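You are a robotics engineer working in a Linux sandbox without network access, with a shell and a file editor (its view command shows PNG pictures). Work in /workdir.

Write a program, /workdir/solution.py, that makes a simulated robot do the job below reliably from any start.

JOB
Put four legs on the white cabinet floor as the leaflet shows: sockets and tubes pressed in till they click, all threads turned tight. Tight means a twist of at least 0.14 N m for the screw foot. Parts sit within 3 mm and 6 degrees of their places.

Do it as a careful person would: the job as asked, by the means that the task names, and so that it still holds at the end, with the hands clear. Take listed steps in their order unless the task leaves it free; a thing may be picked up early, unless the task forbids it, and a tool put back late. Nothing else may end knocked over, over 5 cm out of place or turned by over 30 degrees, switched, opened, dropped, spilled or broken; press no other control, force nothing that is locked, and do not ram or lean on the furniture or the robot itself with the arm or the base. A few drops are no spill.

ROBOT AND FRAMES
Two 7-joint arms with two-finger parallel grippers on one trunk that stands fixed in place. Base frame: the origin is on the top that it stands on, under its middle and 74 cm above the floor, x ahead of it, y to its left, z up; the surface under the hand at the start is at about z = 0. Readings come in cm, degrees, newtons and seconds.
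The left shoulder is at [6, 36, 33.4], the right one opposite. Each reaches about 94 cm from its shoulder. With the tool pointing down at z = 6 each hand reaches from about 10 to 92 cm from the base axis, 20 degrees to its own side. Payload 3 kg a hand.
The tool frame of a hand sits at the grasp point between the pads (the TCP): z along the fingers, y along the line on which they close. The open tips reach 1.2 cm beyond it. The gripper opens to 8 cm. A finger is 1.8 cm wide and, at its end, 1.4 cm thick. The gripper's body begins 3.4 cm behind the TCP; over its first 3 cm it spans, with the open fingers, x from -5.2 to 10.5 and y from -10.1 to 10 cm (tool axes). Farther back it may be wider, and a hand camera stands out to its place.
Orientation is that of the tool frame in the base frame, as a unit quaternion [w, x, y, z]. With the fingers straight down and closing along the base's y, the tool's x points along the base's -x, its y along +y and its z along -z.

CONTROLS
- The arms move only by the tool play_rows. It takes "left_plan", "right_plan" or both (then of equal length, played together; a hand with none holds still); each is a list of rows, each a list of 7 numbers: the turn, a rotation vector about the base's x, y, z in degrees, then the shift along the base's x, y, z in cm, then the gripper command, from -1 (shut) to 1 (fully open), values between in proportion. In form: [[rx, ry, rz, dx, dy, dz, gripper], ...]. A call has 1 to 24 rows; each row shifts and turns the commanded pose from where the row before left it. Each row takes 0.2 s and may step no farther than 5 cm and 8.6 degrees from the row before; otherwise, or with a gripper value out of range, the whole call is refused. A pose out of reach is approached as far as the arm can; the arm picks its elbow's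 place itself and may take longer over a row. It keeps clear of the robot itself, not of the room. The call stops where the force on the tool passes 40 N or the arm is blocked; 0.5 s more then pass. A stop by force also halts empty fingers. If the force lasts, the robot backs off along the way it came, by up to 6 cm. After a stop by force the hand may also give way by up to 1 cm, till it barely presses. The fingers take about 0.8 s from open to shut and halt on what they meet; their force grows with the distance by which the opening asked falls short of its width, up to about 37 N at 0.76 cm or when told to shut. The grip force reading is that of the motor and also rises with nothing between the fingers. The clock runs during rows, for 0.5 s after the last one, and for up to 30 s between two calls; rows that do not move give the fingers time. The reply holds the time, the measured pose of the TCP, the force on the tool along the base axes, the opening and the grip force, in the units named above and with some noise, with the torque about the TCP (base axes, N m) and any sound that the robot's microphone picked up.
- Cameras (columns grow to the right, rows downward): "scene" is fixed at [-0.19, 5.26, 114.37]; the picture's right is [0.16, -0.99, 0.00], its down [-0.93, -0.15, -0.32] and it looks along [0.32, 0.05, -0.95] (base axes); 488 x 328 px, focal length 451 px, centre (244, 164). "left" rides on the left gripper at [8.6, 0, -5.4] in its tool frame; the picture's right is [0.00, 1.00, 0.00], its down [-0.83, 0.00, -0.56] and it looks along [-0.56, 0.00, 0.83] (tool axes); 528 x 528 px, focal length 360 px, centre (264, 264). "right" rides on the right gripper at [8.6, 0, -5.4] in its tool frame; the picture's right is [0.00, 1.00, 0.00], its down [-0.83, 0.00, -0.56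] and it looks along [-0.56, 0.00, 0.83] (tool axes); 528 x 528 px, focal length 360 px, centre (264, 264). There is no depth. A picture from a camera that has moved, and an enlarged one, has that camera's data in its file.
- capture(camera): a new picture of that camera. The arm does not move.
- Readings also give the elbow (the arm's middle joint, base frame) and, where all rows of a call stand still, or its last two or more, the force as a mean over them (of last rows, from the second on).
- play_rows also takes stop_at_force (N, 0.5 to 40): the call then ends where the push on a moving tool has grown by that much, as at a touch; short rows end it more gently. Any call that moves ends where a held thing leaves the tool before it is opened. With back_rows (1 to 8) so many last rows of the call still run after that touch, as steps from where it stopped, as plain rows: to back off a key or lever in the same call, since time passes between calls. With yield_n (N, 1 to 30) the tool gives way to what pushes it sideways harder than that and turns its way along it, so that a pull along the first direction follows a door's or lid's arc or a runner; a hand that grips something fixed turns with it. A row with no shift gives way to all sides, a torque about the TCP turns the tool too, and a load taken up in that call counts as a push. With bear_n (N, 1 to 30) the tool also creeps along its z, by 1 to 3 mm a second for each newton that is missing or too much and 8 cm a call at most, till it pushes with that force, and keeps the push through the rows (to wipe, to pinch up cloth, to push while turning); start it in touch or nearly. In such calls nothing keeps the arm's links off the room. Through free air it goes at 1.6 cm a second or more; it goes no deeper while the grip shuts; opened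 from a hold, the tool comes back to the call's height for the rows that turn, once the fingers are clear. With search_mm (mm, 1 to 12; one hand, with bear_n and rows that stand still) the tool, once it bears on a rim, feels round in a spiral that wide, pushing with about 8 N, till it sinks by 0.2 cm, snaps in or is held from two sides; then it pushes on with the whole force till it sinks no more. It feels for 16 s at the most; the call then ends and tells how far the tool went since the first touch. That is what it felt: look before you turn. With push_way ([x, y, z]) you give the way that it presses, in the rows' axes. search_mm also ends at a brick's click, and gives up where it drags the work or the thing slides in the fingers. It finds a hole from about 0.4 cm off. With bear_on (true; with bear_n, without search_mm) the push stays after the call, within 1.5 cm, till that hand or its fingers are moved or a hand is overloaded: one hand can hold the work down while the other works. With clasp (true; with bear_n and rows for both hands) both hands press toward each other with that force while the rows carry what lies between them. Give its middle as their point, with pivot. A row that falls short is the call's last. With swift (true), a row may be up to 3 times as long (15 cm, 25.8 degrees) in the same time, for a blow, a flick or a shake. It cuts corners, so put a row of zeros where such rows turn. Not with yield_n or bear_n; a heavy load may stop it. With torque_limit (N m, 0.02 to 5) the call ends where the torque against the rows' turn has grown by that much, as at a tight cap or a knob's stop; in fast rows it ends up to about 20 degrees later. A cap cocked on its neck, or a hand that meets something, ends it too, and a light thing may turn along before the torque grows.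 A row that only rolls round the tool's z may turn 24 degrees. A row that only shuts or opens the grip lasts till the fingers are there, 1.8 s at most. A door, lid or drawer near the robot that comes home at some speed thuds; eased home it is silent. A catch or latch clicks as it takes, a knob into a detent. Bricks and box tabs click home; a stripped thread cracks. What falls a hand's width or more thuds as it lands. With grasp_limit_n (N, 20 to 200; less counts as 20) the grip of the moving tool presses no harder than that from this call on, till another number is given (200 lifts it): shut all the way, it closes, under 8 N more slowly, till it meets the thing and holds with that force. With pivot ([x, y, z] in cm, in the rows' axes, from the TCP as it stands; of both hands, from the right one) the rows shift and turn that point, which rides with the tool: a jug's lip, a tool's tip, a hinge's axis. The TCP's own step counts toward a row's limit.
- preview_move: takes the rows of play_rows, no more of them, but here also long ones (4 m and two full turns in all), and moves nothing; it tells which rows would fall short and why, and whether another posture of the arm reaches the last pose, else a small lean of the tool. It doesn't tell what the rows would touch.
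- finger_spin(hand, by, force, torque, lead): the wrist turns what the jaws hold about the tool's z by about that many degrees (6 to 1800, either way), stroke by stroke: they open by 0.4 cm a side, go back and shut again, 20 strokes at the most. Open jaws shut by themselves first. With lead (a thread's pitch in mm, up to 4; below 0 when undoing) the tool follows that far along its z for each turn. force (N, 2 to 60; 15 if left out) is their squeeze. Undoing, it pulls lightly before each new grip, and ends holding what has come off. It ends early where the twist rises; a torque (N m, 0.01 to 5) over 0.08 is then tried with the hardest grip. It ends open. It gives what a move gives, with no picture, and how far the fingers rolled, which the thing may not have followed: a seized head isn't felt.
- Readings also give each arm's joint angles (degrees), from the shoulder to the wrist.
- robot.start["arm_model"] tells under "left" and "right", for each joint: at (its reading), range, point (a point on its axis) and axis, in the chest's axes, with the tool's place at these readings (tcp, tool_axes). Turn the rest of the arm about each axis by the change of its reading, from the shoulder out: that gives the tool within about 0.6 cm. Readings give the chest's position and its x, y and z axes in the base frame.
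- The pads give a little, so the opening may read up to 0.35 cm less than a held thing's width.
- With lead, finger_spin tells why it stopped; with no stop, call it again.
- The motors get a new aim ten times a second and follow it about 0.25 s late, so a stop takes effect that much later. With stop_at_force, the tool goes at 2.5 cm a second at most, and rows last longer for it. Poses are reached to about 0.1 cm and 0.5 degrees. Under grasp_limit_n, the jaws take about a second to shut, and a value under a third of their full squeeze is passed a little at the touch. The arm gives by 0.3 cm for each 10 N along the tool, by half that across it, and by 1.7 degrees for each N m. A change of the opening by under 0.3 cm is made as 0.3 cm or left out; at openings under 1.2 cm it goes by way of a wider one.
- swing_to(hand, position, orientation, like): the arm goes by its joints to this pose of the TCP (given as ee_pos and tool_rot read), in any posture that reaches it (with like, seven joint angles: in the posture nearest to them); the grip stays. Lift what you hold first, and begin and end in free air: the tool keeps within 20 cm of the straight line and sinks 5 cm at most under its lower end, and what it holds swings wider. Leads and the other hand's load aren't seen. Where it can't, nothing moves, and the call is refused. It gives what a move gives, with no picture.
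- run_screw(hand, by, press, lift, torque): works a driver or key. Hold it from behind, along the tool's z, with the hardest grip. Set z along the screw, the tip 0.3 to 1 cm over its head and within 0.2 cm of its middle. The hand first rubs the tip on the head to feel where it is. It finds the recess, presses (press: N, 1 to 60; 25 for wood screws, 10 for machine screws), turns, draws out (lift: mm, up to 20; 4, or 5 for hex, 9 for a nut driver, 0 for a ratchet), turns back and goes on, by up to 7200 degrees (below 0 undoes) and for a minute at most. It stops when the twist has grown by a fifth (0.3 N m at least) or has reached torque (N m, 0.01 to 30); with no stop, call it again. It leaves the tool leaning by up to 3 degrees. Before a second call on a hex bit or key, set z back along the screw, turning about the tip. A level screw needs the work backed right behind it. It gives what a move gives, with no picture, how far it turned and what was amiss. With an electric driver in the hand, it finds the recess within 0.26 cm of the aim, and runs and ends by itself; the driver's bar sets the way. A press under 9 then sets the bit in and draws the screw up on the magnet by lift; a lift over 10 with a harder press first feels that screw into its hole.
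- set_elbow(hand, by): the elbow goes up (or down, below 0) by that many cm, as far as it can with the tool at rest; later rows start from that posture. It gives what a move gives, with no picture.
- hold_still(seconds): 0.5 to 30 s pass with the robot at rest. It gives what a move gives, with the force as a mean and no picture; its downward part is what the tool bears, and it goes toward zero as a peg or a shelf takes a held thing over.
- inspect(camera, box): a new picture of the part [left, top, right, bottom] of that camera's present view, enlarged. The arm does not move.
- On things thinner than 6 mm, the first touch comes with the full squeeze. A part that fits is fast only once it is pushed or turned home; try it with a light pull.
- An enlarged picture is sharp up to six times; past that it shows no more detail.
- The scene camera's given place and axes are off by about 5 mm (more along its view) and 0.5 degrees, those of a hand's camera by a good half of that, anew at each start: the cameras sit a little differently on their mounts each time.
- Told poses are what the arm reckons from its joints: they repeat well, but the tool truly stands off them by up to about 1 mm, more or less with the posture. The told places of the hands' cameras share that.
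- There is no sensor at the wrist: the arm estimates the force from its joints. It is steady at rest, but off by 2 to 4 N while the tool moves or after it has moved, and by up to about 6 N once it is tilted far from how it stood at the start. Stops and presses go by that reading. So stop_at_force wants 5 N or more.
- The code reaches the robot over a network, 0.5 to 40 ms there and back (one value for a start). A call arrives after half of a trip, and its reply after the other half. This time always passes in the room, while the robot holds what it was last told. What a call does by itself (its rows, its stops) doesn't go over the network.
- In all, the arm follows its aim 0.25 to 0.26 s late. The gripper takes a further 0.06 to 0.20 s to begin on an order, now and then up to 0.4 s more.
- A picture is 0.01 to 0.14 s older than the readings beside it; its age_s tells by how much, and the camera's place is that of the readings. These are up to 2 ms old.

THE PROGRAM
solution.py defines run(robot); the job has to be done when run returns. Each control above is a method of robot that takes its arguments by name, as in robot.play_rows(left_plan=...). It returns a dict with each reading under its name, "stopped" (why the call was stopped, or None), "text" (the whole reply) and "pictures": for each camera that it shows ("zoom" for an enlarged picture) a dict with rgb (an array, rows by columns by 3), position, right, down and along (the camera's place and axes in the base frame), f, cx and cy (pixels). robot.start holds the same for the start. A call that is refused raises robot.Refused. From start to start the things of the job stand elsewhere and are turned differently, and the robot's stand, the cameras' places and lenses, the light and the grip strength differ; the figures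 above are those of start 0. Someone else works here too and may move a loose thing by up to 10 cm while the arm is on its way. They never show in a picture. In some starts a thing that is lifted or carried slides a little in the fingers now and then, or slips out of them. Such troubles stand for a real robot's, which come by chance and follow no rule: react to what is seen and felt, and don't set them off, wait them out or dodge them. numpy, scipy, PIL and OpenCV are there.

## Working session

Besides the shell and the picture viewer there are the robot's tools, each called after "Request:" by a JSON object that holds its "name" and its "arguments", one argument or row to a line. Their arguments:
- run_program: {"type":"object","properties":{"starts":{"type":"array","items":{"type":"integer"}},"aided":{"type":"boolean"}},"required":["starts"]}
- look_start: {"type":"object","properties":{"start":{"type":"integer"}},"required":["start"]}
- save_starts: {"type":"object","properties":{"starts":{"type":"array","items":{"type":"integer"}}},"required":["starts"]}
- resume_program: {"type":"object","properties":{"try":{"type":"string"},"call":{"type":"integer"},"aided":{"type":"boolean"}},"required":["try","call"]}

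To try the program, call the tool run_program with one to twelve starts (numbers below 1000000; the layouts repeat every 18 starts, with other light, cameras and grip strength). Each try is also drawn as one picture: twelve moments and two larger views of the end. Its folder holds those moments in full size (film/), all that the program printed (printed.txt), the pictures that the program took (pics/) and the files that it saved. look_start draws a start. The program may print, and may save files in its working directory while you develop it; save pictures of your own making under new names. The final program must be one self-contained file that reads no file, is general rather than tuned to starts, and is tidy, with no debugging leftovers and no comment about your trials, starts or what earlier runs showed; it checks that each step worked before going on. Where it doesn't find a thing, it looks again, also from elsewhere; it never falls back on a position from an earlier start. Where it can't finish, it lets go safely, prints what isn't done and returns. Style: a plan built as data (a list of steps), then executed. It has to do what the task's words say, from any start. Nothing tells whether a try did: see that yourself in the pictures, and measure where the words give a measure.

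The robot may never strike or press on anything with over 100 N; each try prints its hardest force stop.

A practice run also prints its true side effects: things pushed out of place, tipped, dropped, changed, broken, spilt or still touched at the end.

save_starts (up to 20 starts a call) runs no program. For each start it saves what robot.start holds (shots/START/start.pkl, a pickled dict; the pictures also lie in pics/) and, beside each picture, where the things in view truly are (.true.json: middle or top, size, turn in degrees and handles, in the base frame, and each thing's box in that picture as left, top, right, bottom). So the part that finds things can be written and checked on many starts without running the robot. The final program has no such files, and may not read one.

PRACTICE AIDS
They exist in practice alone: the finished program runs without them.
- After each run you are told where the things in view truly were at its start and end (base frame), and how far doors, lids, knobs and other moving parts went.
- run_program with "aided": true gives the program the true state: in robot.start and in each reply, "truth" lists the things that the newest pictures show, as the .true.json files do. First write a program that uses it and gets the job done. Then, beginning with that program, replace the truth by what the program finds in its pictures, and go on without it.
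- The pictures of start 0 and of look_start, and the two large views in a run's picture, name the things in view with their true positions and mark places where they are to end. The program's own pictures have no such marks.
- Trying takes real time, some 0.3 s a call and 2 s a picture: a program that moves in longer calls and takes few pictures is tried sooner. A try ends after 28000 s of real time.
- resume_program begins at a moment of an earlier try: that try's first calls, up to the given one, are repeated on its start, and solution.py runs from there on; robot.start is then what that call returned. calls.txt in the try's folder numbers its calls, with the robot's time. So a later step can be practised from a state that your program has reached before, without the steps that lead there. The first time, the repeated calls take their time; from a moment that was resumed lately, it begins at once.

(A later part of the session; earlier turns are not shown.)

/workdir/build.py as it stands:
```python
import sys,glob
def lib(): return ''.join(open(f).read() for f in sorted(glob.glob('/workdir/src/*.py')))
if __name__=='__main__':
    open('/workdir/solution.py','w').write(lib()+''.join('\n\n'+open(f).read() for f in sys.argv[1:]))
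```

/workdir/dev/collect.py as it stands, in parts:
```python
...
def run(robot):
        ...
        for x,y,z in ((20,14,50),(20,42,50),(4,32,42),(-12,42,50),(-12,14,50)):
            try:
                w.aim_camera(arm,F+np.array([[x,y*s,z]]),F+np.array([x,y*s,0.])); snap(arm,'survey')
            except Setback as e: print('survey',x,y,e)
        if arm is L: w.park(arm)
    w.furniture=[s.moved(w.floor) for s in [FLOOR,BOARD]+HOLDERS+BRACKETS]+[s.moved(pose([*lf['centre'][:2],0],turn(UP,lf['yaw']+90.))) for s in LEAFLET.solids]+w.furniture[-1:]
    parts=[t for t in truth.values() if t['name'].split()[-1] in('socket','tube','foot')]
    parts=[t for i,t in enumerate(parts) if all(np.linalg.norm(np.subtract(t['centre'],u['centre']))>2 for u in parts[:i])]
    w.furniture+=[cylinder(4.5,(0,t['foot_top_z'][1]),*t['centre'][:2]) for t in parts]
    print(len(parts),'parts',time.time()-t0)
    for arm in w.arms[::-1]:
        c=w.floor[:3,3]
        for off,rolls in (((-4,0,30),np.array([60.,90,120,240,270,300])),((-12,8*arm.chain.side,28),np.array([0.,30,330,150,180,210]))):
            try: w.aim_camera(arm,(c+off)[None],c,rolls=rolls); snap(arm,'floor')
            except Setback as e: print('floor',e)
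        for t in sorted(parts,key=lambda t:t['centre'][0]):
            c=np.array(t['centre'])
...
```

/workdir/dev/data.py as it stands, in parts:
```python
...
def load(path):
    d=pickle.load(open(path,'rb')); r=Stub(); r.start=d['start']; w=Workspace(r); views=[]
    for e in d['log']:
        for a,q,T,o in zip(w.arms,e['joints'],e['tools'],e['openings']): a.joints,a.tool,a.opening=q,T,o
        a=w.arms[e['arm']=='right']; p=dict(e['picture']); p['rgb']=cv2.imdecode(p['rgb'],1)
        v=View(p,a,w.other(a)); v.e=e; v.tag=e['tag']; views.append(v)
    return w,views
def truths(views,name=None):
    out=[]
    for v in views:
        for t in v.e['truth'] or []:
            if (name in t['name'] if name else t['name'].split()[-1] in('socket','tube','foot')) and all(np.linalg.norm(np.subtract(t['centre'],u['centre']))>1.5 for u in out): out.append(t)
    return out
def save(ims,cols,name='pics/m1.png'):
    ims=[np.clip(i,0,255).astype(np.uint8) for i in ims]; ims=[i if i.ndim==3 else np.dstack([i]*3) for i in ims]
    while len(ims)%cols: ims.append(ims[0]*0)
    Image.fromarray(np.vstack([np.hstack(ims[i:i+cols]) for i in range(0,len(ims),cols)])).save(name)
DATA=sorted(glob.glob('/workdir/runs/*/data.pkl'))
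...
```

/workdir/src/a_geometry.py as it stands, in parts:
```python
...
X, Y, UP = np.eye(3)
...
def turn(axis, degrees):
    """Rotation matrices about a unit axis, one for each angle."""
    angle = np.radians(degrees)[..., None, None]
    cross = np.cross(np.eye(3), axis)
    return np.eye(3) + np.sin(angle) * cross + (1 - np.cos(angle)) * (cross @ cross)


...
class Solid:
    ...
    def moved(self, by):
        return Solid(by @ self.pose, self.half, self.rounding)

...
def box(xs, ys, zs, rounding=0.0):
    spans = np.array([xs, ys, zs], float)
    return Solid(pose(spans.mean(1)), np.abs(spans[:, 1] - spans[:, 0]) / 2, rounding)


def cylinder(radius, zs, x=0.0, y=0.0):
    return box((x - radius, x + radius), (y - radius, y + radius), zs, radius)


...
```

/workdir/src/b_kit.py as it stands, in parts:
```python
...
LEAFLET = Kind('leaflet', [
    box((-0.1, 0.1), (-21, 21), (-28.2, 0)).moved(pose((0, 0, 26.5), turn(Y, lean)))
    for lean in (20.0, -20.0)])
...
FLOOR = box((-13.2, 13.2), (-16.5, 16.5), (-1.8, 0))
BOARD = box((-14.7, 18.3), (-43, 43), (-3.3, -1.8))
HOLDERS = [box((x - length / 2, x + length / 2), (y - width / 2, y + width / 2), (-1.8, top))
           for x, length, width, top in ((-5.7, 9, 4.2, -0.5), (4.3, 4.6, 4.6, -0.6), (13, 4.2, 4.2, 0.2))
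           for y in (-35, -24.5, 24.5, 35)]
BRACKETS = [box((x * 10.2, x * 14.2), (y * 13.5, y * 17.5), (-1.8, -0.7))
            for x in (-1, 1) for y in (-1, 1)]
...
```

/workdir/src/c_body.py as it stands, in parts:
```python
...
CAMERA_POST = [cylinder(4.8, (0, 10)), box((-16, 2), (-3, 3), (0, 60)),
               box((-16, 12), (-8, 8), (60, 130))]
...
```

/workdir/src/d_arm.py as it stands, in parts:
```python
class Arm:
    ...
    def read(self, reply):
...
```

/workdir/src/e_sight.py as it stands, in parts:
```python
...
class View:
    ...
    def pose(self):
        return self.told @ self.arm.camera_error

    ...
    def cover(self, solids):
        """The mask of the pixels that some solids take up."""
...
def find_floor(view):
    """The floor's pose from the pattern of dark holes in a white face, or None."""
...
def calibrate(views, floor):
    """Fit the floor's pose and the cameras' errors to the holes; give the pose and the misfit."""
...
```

View /workdir/pics/m1.png

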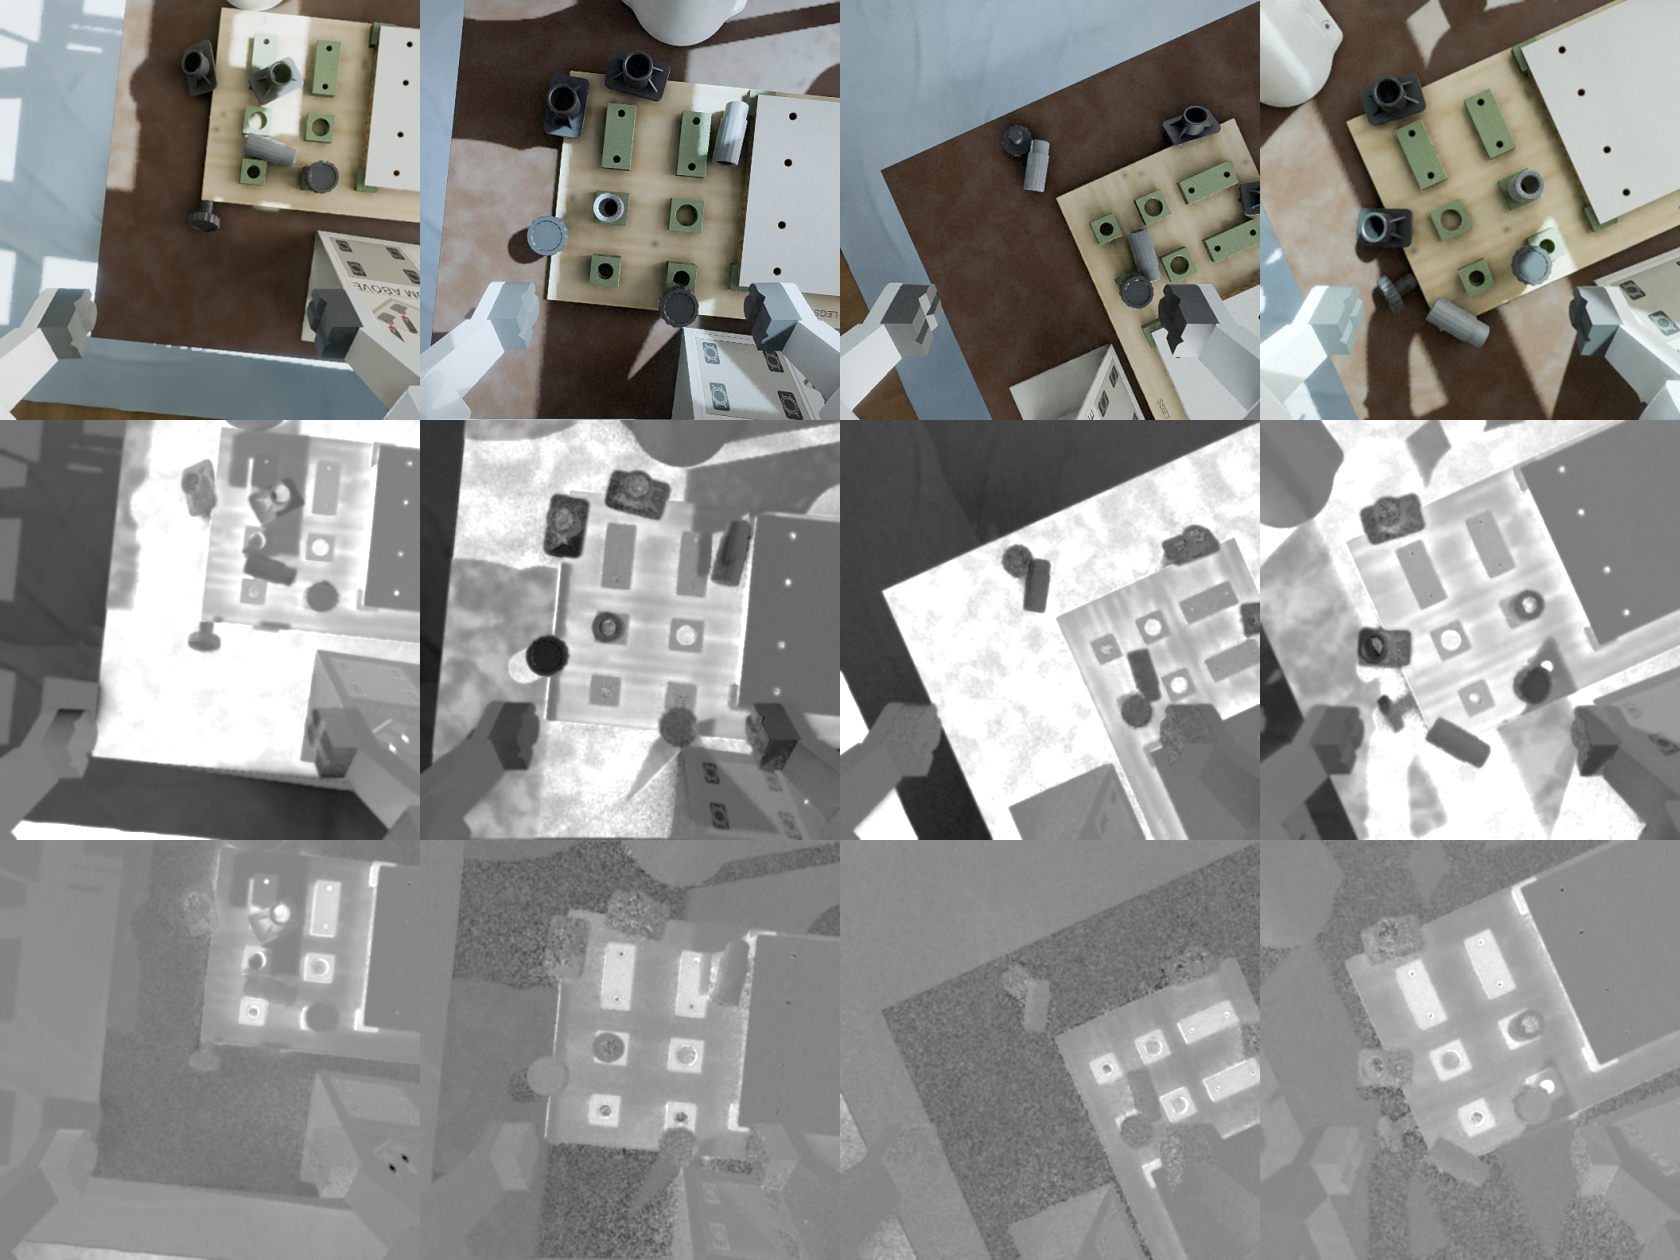

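```bash
cd /workdir && cat > t.py <<'E'
import build; exec(build.lib()); exec(open('dev/data.py').read())
H={k:np.zeros((256,260)) for k in('bench','board','holder','floor','part')}
for f in DATA:
    w,views=load(f); F=find_floor(views[0]); F,e=calibrate(views[:11],F); ts=truths(views); lf=truths(views,'leaflet')[0]
    leaf=[s.moved(pose([*lf['centre'][:2],0],turn(UP,lf['yaw']+90.))) for s in LEAFLET.solids]
    wb=[]
    for v in views:
        s=np.log(cv2.GaussianBlur(v.rgb,(0,0),1.0)+8); a=s[...,0]-s[...,2]; g=s[...,1]-(s[...,0]+s[...,2])/2; L=cv2.GaussianBlur(v.rgb,(0,0),1.0).mean(2)
        er=lambda m,k=7:cv2.erode(m.astype(np.uint8),np.ones((k,k)))>0
        blk=v.cover([cylinder(4.9,(t['centre'][2]-3,t['foot_top_z'][1]),*t['centre'][:2]) for t in ts]+v.bases+CAMERA_POST[:2]+leaf+[cylinder(8,(0,35),6,y) for y in(-36,36)])
        blk[340:]=True
        fl=v.cover([FLOOR.moved(F)]); ho=v.cover([s.moved(F) for s in HOLDERS+BRACKETS]); bo=v.cover([BOARD.moved(F)]); be=v.cover([box((-40,43),(-59,59),(-3.4,-3.3)).moved(F)])
        pm=np.zeros_like(blk)
        for t in ts:
            c=np.array(t['centre'])
            if 'socket' in t['name']:
                if t['tilt']<10:
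                    for d in(-3.3,3.3): pm|=v.cover([cylinder(.4,(-.5,-.4)).moved(pose(c+turn(UP,t['yaw']+90.)@X*d))])&~v.cover([cylinder(2,(0,2)).moved(pose(c))])
                pm|=v.cover([cylinder(1.5,(0,1.5)).moved(pose(c))])
            else: pm|=v.cover([cylinder(1,(0,1)).moved(pose(c))])
        pm[340:]=False; pm&=~v.cover(v.bases+leaf+[cylinder(8,(0,35),6,y) for y in(-36,36)])
        ms=dict(bench=er(be&~bo&~blk),board=er(bo&~fl&~ho&~blk),holder=er(ho&~fl&~blk),floor=er(fl&~blk,15),part=pm)
        for k,m in ms.items():
            a2=a+ (np.maximum(g,0) if k!='x' else 0)
            H[k]+=np.histogram2d(L[m],a2[m],[np.arange(257),np.linspace(-.5,.8,261)])[0]
        wb.append([np.median(a[ms['floor']]) if ms['floor'].sum()>500 else np.nan,np.median(L[ms['floor']]) if ms['floor'].sum()>500 else np.nan, np.median(a[500:520,10:30]),v.arm.name=='left'])
    wb=np.array(wb)
    for side in(0,1):
        x=wb[wb[:,3]==side]; print(f[-14:-9],side,'floor a',np.nanpercentile(x[:,0],[0,50,100]),'L',np.nanpercentile(x[:,1],[0,50,100]),'finger a',np.percentile(x[:,2],[0,50,100]))
ims=[]
for k,h in H.items():
    im=np.dstack([np.log1p(h/h.sum()*3e5)*40]*3)[::-1].copy(); im[:,100]=(255,0,0); im[:,::20,1]+=40; im[::-1][::50,:,1]+=40
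    im=cv2.resize(im,(520,512),interpolation=cv2.INTER_NEAREST); cv2.putText(im,k,(5,20),0,.7,(255,255,0)); ims.append(im)
ims.append(cv2.resize(np.dstack([np.log1p(h/h.sum()*3e5)*40 for h in(H['part'],H['bench'],H['board']+H['holder'])])[::-1],(520,512)))
save(ims,3)
E
python t.py 2>&1 | grep -v Warn
```

```text
art12 0 floor a [0.05 0.06 0.06] L [162.96 176.62 191.02] finger a [-0.01  0.04  0.08]
art12 1 floor a [0.02 0.03 0.03] L [153.15 166.19 180.44] finger a [-0.01  0.    0.16]
art13 0 floor a [-0. -0.  0.] L [160.07 176.27 189.15] finger a [-0.06 -0.02  0.05]
art13 1 floor a [0.05 0.05 0.05] L [180.56 187.76 204.45] finger a [0.02 0.03 0.03]
art14 0 floor a [-0.01 -0.01 -0.  ] L [160.81 177.74 190.04] finger a [-0.21 -0.02  0.04]
art14 1 floor a [0.06 0.06 0.06] L [163.81 179.19 192.78] finger a [-0.    0.04  0.17]
art15 0 floor a [-0.01 -0.   -0.  ] L [176.38 183.52 203.15] finger a [-0.07 -0.03  0.1 ]
art15 1 floor a [0.01 0.02 0.02] L [169.64 185.7  198.71] finger a [-0.05 -0.02  0.04]
art17 0 floor a [0.03 0.03 0.03] L [171.18 187.   197.56] finger a [-0.01  0.01  0.05]
art17 1 floor a [0.02 0.02 0.02] L [146.99 171.89 197.66] finger a [-0.06 -0.02  0.05]
tart2 0 floor a [0.01 0.01 0.02] L [174.68 185.54 208.33] finger a [-0.17  0.02  0.31]
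tart2 1 floor a [0.01 0.01 0.02] L [162.52 180.33 193.97] finger a [-0.02 -0.02  0.03]
tart7 0 floor a [-0.09 -0.09 -0.08] L [159.97 174.68 199.76] finger a [-0.16 -0.11 -0.09]
tart7 1 floor a [-0.01 -0.01  0.  ] L [171.28 187.54 204.34] finger a [-0.09 -0.03  0.09]
tart9 0 floor a [-0.04 -0.04 -0.04] L [176.4  188.79 201.19] finger a [-0.11 -0.04  0.01]
tart9 1 floor a [-0.01 -0.    0.  ] L [183.98 197.67 213.3 ] finger a [-0.03 -0.02  0.  ]
```

View /workdir/pics/m1.png

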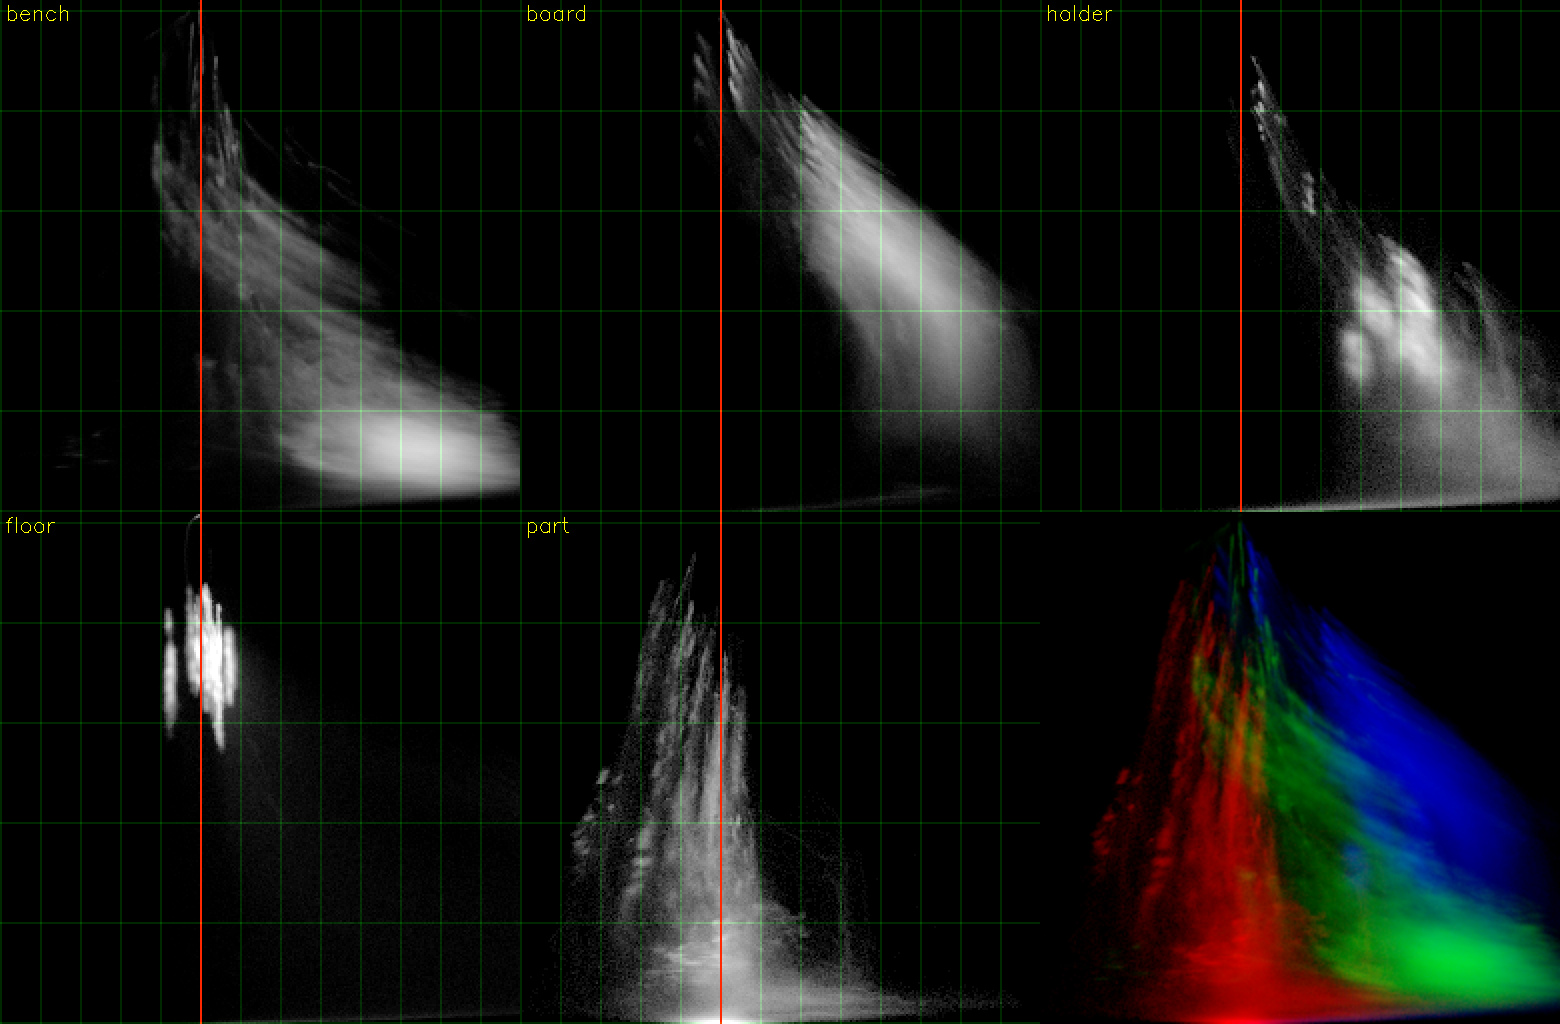

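```bash
cd /workdir && ls && wc -l src/*.py dev/*.py && cat src/a_geometry.py src/b_kit.py
```

```text
build.py
dev
mont.py
pics
runs
shots
solution.py
src
start0
t.py
t_col.py
t_kin.py
t_park.py
tab.py
  169 src/a_geometry.py
   75 src/b_kit.py
  156 src/c_body.py
  273 src/d_arm.py
  126 src/e_sight.py
   41 dev/base0.py
   55 dev/collect.py
   23 dev/data.py
   18 dev/fake.py
   68 dev/kin0.py
   27 dev/pic.py
   12 dev/wall.py
 1043 total
"""Put four legs (socket, tube, screw foot) on the white cabinet floor.

The hand cameras find the floor by its holes and the loose parts by their outlines. Every
grasp and every path is planned against that picture of the table, and every step is checked
by sight, sound or touch before the next one begins.

Lengths are in cm and angles in degrees. A pose is a 4 x 4 matrix in the base frame.
"""
import itertools
from dataclasses import dataclass, field

import cv2
import numpy as np
from scipy.optimize import least_squares
from scipy.sparse.csgraph import dijkstra
from scipy.spatial.distance import cdist
from scipy.spatial.transform import Rotation


class Setback(Exception):
    """A step did not work out; it may be tried again after a fresh look."""


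# --------------------------------------------------------------------------------------------
# Geometry
# --------------------------------------------------------------------------------------------

X, Y, UP = np.eye(3)
TOOL_DOWN = np.diag([-1.0, 1.0, -1.0])


def unit(vectors):
    return vectors / np.maximum(np.linalg.norm(vectors, axis=-1, keepdims=True), 1e-9)


def turn(axis, degrees):
    """Rotation matrices about a unit axis, one for each angle."""
    angle = np.radians(degrees)[..., None, None]
    cross = np.cross(np.eye(3), axis)
    return np.eye(3) + np.sin(angle) * cross + (1 - np.cos(angle)) * (cross @ cross)


def pose(position=(0, 0, 0), rotation=np.eye(3)):
    position = np.asarray(position, float)
    result = np.zeros(np.broadcast_shapes(position.shape[:-1], rotation.shape[:-2]) + (4, 4))
    result[..., :3, :3], result[..., :3, 3], result[..., 3, 3] = rotation, position, 1
    return result


def nudge(six):
    """The pose given by a shift (cm) and a rotation vector (radians)."""
    return pose(six[:3], Rotation.from_rotvec(six[3:]).as_matrix())


def shifted(poses, shift):
    return pose(poses[..., :3, 3] + shift, poses[..., :3, :3])


def place_points(poses, points):
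    return points @ np.swapaxes(poses[..., :3, :3], -1, -2) + poses[..., None, :3, 3]


def difference(start, end):
    """Shift (cm) and rotation vector (degrees) that lead from one pose to another."""
    rotation = end[..., :3, :3] @ np.swapaxes(start[..., :3, :3], -1, -2)
    return (end[..., :3, 3] - start[..., :3, 3],
            Rotation.from_matrix(rotation).as_rotvec(degrees=True))


def angle_between(a, b):
    return np.degrees(np.arccos(np.clip(np.sum(unit(a) * unit(b), axis=-1), -1, 1)))


def tilt_of(poses):
    return angle_between(poses[..., :3, 2], UP)


def frame_from(first, second):
    """The rotation whose x is the first direction and whose y lies toward the second."""
    x = unit(first)
    z = unit(np.cross(x, second))
    return np.stack(np.broadcast_arrays(x, np.cross(z, x), z), axis=-1)


def tool_rotation(yaw=0.0, pitch=0.0, roll=0.0):
    """Fingers down, then leaning; at a positive pitch the camera's side of the hand is up."""
    return turn(UP, yaw) @ turn(X, roll) @ turn(Y, pitch) @ TOOL_DOWN


class Solid:
    """A box with rounded upright edges; fully rounded, it is a cylinder."""

    def __init__(self, where, half, rounding=0.0):
        self.pose, self.half, self.rounding = where, np.asarray(half, float), rounding
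        reach = np.abs(where[:3, :3]) @ self.half
        self.low, self.high = where[:3, 3] - reach, where[:3, 3] + reach

    def moved(self, by):
        return Solid(by @ self.pose, self.half, self.rounding)

    def distance(self, points):
        x, y, z = (np.abs((points - self.pose[:3, 3]) @ self.pose[:3, :3]) - self.half).T
        x, y = x + self.rounding, y + self.rounding
        side = (np.hypot(np.maximum(x, 0), np.maximum(y, 0))
                + np.minimum(np.maximum(x, y), 0) - self.rounding)
        return (np.hypot(np.maximum(side, 0), np.maximum(z, 0))
                + np.minimum(np.maximum(side, z), 0)).T

    def outline(self, spacing):
        """Points round the cross-section and their outward normals, in the solid's frame."""
        inner = self.half[:2] - self.rounding
        count = max(2, round(self.rounding * np.pi / 2 / spacing))
        corner = (np.arange(count) + 0.5) * 90 / count
        points, normals = [], []
        for quarter, sign in enumerate(([1, 1], [-1, 1], [-1, -1], [1, -1])):
            arc = turn(UP, 90 * quarter + corner)[:, :2, 0]
            if self.rounding:
                points.append(inner * sign + self.rounding * arc)
                normals.append(arc)
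            out, along = turn(UP, 90.0 * quarter)[:2, :2].T
            steps = int(np.ceil(2 * inner[1 - quarter % 2] / spacing))
            offsets = ((np.arange(steps) + 0.5) * 2 / max(steps, 1) - 1) * inner[1 - quarter % 2]
            points.append(out * self.half[:2] + offsets[:, None] * along)
            normals.append(np.tile(out, (steps, 1)))
        return [np.pad(np.concatenate(rows), ((0, 0), (0, 1))) for rows in (points, normals)]

    def rims(self, spacing=0.5):
        """Points round both end faces: enough to span the solid."""
        ring = (self.outline(spacing)[0] if self.rounding else
                np.array([[1, 1, 0], [1, -1, 0], [-1, 1, 0], [-1, -1, 0]]) * self.half)
        return place_points(self.pose, np.concatenate([ring + UP * self.half, ring - UP * self.half]))

    def skin(self, spacing):
        """Points all over the surface of a plain box."""
        steps = [np.linspace(-1, 1, int(np.ceil(2 * h / spacing)) + 1) for h in self.half]
        grid = np.array(list(itertools.product(*steps)))
        return place_points(self.pose, grid[np.abs(grid).max(1) == 1] * self.half)


def box(xs, ys, zs, rounding=0.0):
    spans = np.array([xs, ys, zs], float)
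    return Solid(pose(spans.mean(1)), np.abs(spans[:, 1] - spans[:, 0]) / 2, rounding)


def cylinder(radius, zs, x=0.0, y=0.0):
    return box((x - radius, x + radius), (y - radius, y + radius), zs, radius)


def clearance(solids, points, reach=4.0):
    """Distance of each point from the nearest solid, counted up to the reach."""
    flat = points.reshape(-1, 3)
    gaps = np.full(len(flat), float(reach))
    x, y, z = np.ascontiguousarray(flat.T)
    low, high = flat.min(0) - reach, flat.max(0) + reach
    for solid in solids:
        if (solid.low > high).any() or (solid.high < low).any():
            continue
        (x0, y0, z0), (x1, y1, z1) = solid.low - reach, solid.high + reach
        near = np.flatnonzero((x > x0) & (x < x1) & (y > y0) & (y < y1) & (z > z0) & (z < z1))
        gaps[near] = np.minimum(gaps[near], solid.distance(flat[near]))
    return gaps.reshape(points.shape[:-1])


def ball_gaps(points, centres, radii):
    """Distance of each point from the nearest of some balls."""
    squared = (np.sum(points ** 2, -1)[..., :, None] + np.sum(centres ** 2, -1)[..., None, :]
               - 2 * points @ np.swapaxes(centres, -1, -2))
    return (np.sqrt(np.maximum(squared, 0)) - radii).min(-1)



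# --------------------------------------------------------------------------------------------
# The kit
# --------------------------------------------------------------------------------------------

@dataclass(eq=False)
class Kind:
    """The shape of a part. Its origin is its middle; z points up once it is fitted."""
    name: str
    solids: list
    mouths: list = field(default_factory=list)      # (radius, z) of rims round its hollows
    ribs: list = field(default_factory=list)        # in the fingers' way, but hard to see
    grips: list = field(default_factory=list)       # (width, z) where the pads may hold it
    rests: tuple = ()       # tilts about its x at which it lies still on a flat top
    spins: tuple = tuple(range(0, 360, 15))         # turns about its z that fit its place
    seat: float = 0.0       # height of its middle over the floor's top when it is home
    entry: float = 0.0      # it meets the mouth of its place this far above home
    loose: float = 0.0      # and slides in without force until this far above home

    def __post_init__(self):
        self.points = np.concatenate([solid.rims(1.0) for solid in self.solids])


def socket_rib(angle):
    slope = pose((2.2, 0, 0), turn(Y, 50.0))
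    return box((-1.1, 1.1), (-0.15, 0.15), (-0.4, 0.4)).moved(pose(rotation=turn(UP, angle)) @ slope)


SOCKET = Kind('socket',
              [box((-4.1, 4.1), (-2.6, 2.6), (-1.07, -0.57), 0.8), cylinder(1.95, (-0.57, 2.07)),
               cylinder(0.46, (-2.07, -1.07), x=3.2), cylinder(0.46, (-2.07, -1.07), x=-3.2)],
              mouths=[(1.53, 1.92)], ribs=[socket_rib(a) for a in (25.0, -25.0, 155.0, -155.0)],
              grips=[(3.9, 0.9), (3.9, 1.5), (3.9, 2.0)], rests=(0, 25, 104, 180), spins=(0, 180),
              seat=1.07, entry=1.0, loose=0.12)
TUBE = Kind('tube', [cylinder(1.7, (-1.9, 4.1)), cylinder(1.5, (-4.1, -1.9))],
            mouths=[(1.05, 4.1)], grips=[(3.4, z) for z in (-0.8, 0.4, 1.6, 2.8)],
            rests=(0, 90, 180), seat=5.0, entry=2.25, loose=0.12)
FOOT = Kind('foot', [cylinder(2.55, (0.7, 2.3)), cylinder(1.0, (-2.3, 0.7))],
            mouths=[(2.0, 2.3)], grips=[(5.1, 1.5), (2.0, -0.5), (2.0, -1.3)],
            rests=(0, 64, 90, 180), seat=8.42, entry=3.0, loose=1.2)
KINDS = (SOCKET, TUBE, FOOT)
THREAD_PITCH = 0.3
TIGHTENING_TORQUE = 0.35    # N m: over the 0.14 asked for by more than the reading's doubt

LEAFLET = Kind('leaflet', [
    box((-0.1, 0.1), (-21, 21), (-28.2, 0)).moved(pose((0, 0, 26.5), turn(Y, lean)))
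    for lean in (20.0, -20.0)])

# The floor's frame has its origin in the middle of its top face.
FLOOR_HEIGHT = 3.3
LEG_PLACES = np.array([(x, y, 0.0) for x in (-7.5, 7.5) for y in (-11.5, 11.5)])
HOLES = np.concatenate([LEG_PLACES - 3.2 * X, LEG_PLACES + 3.2 * X])
HOLE_RADIUS = 0.48
FLOOR = box((-13.2, 13.2), (-16.5, 16.5), (-1.8, 0))
BOARD = box((-14.7, 18.3), (-43, 43), (-3.3, -1.8))
HOLDERS = [box((x - length / 2, x + length / 2), (y - width / 2, y + width / 2), (-1.8, top))
           for x, length, width, top in ((-5.7, 9, 4.2, -0.5), (4.3, 4.6, 4.6, -0.6), (13, 4.2, 4.2, 0.2))
           for y in (-35, -24.5, 24.5, 35)]
BRACKETS = [box((x * 10.2, x * 14.2), (y * 13.5, y * 17.5), (-1.8, -0.7))
            for x in (-1, 1) for y in (-1, 1)]


@dataclass(eq=False)
class Part:
    kind: Kind
    pose: np.ndarray
    fitted: bool = False    # it stands in its place on the floor

    @property
    def middle(self):
        return self.pose[:3, 3]

    def solids(self):
        return [solid.moved(self.pose) for solid in self.kind.solids + self.kind.ribs]
```

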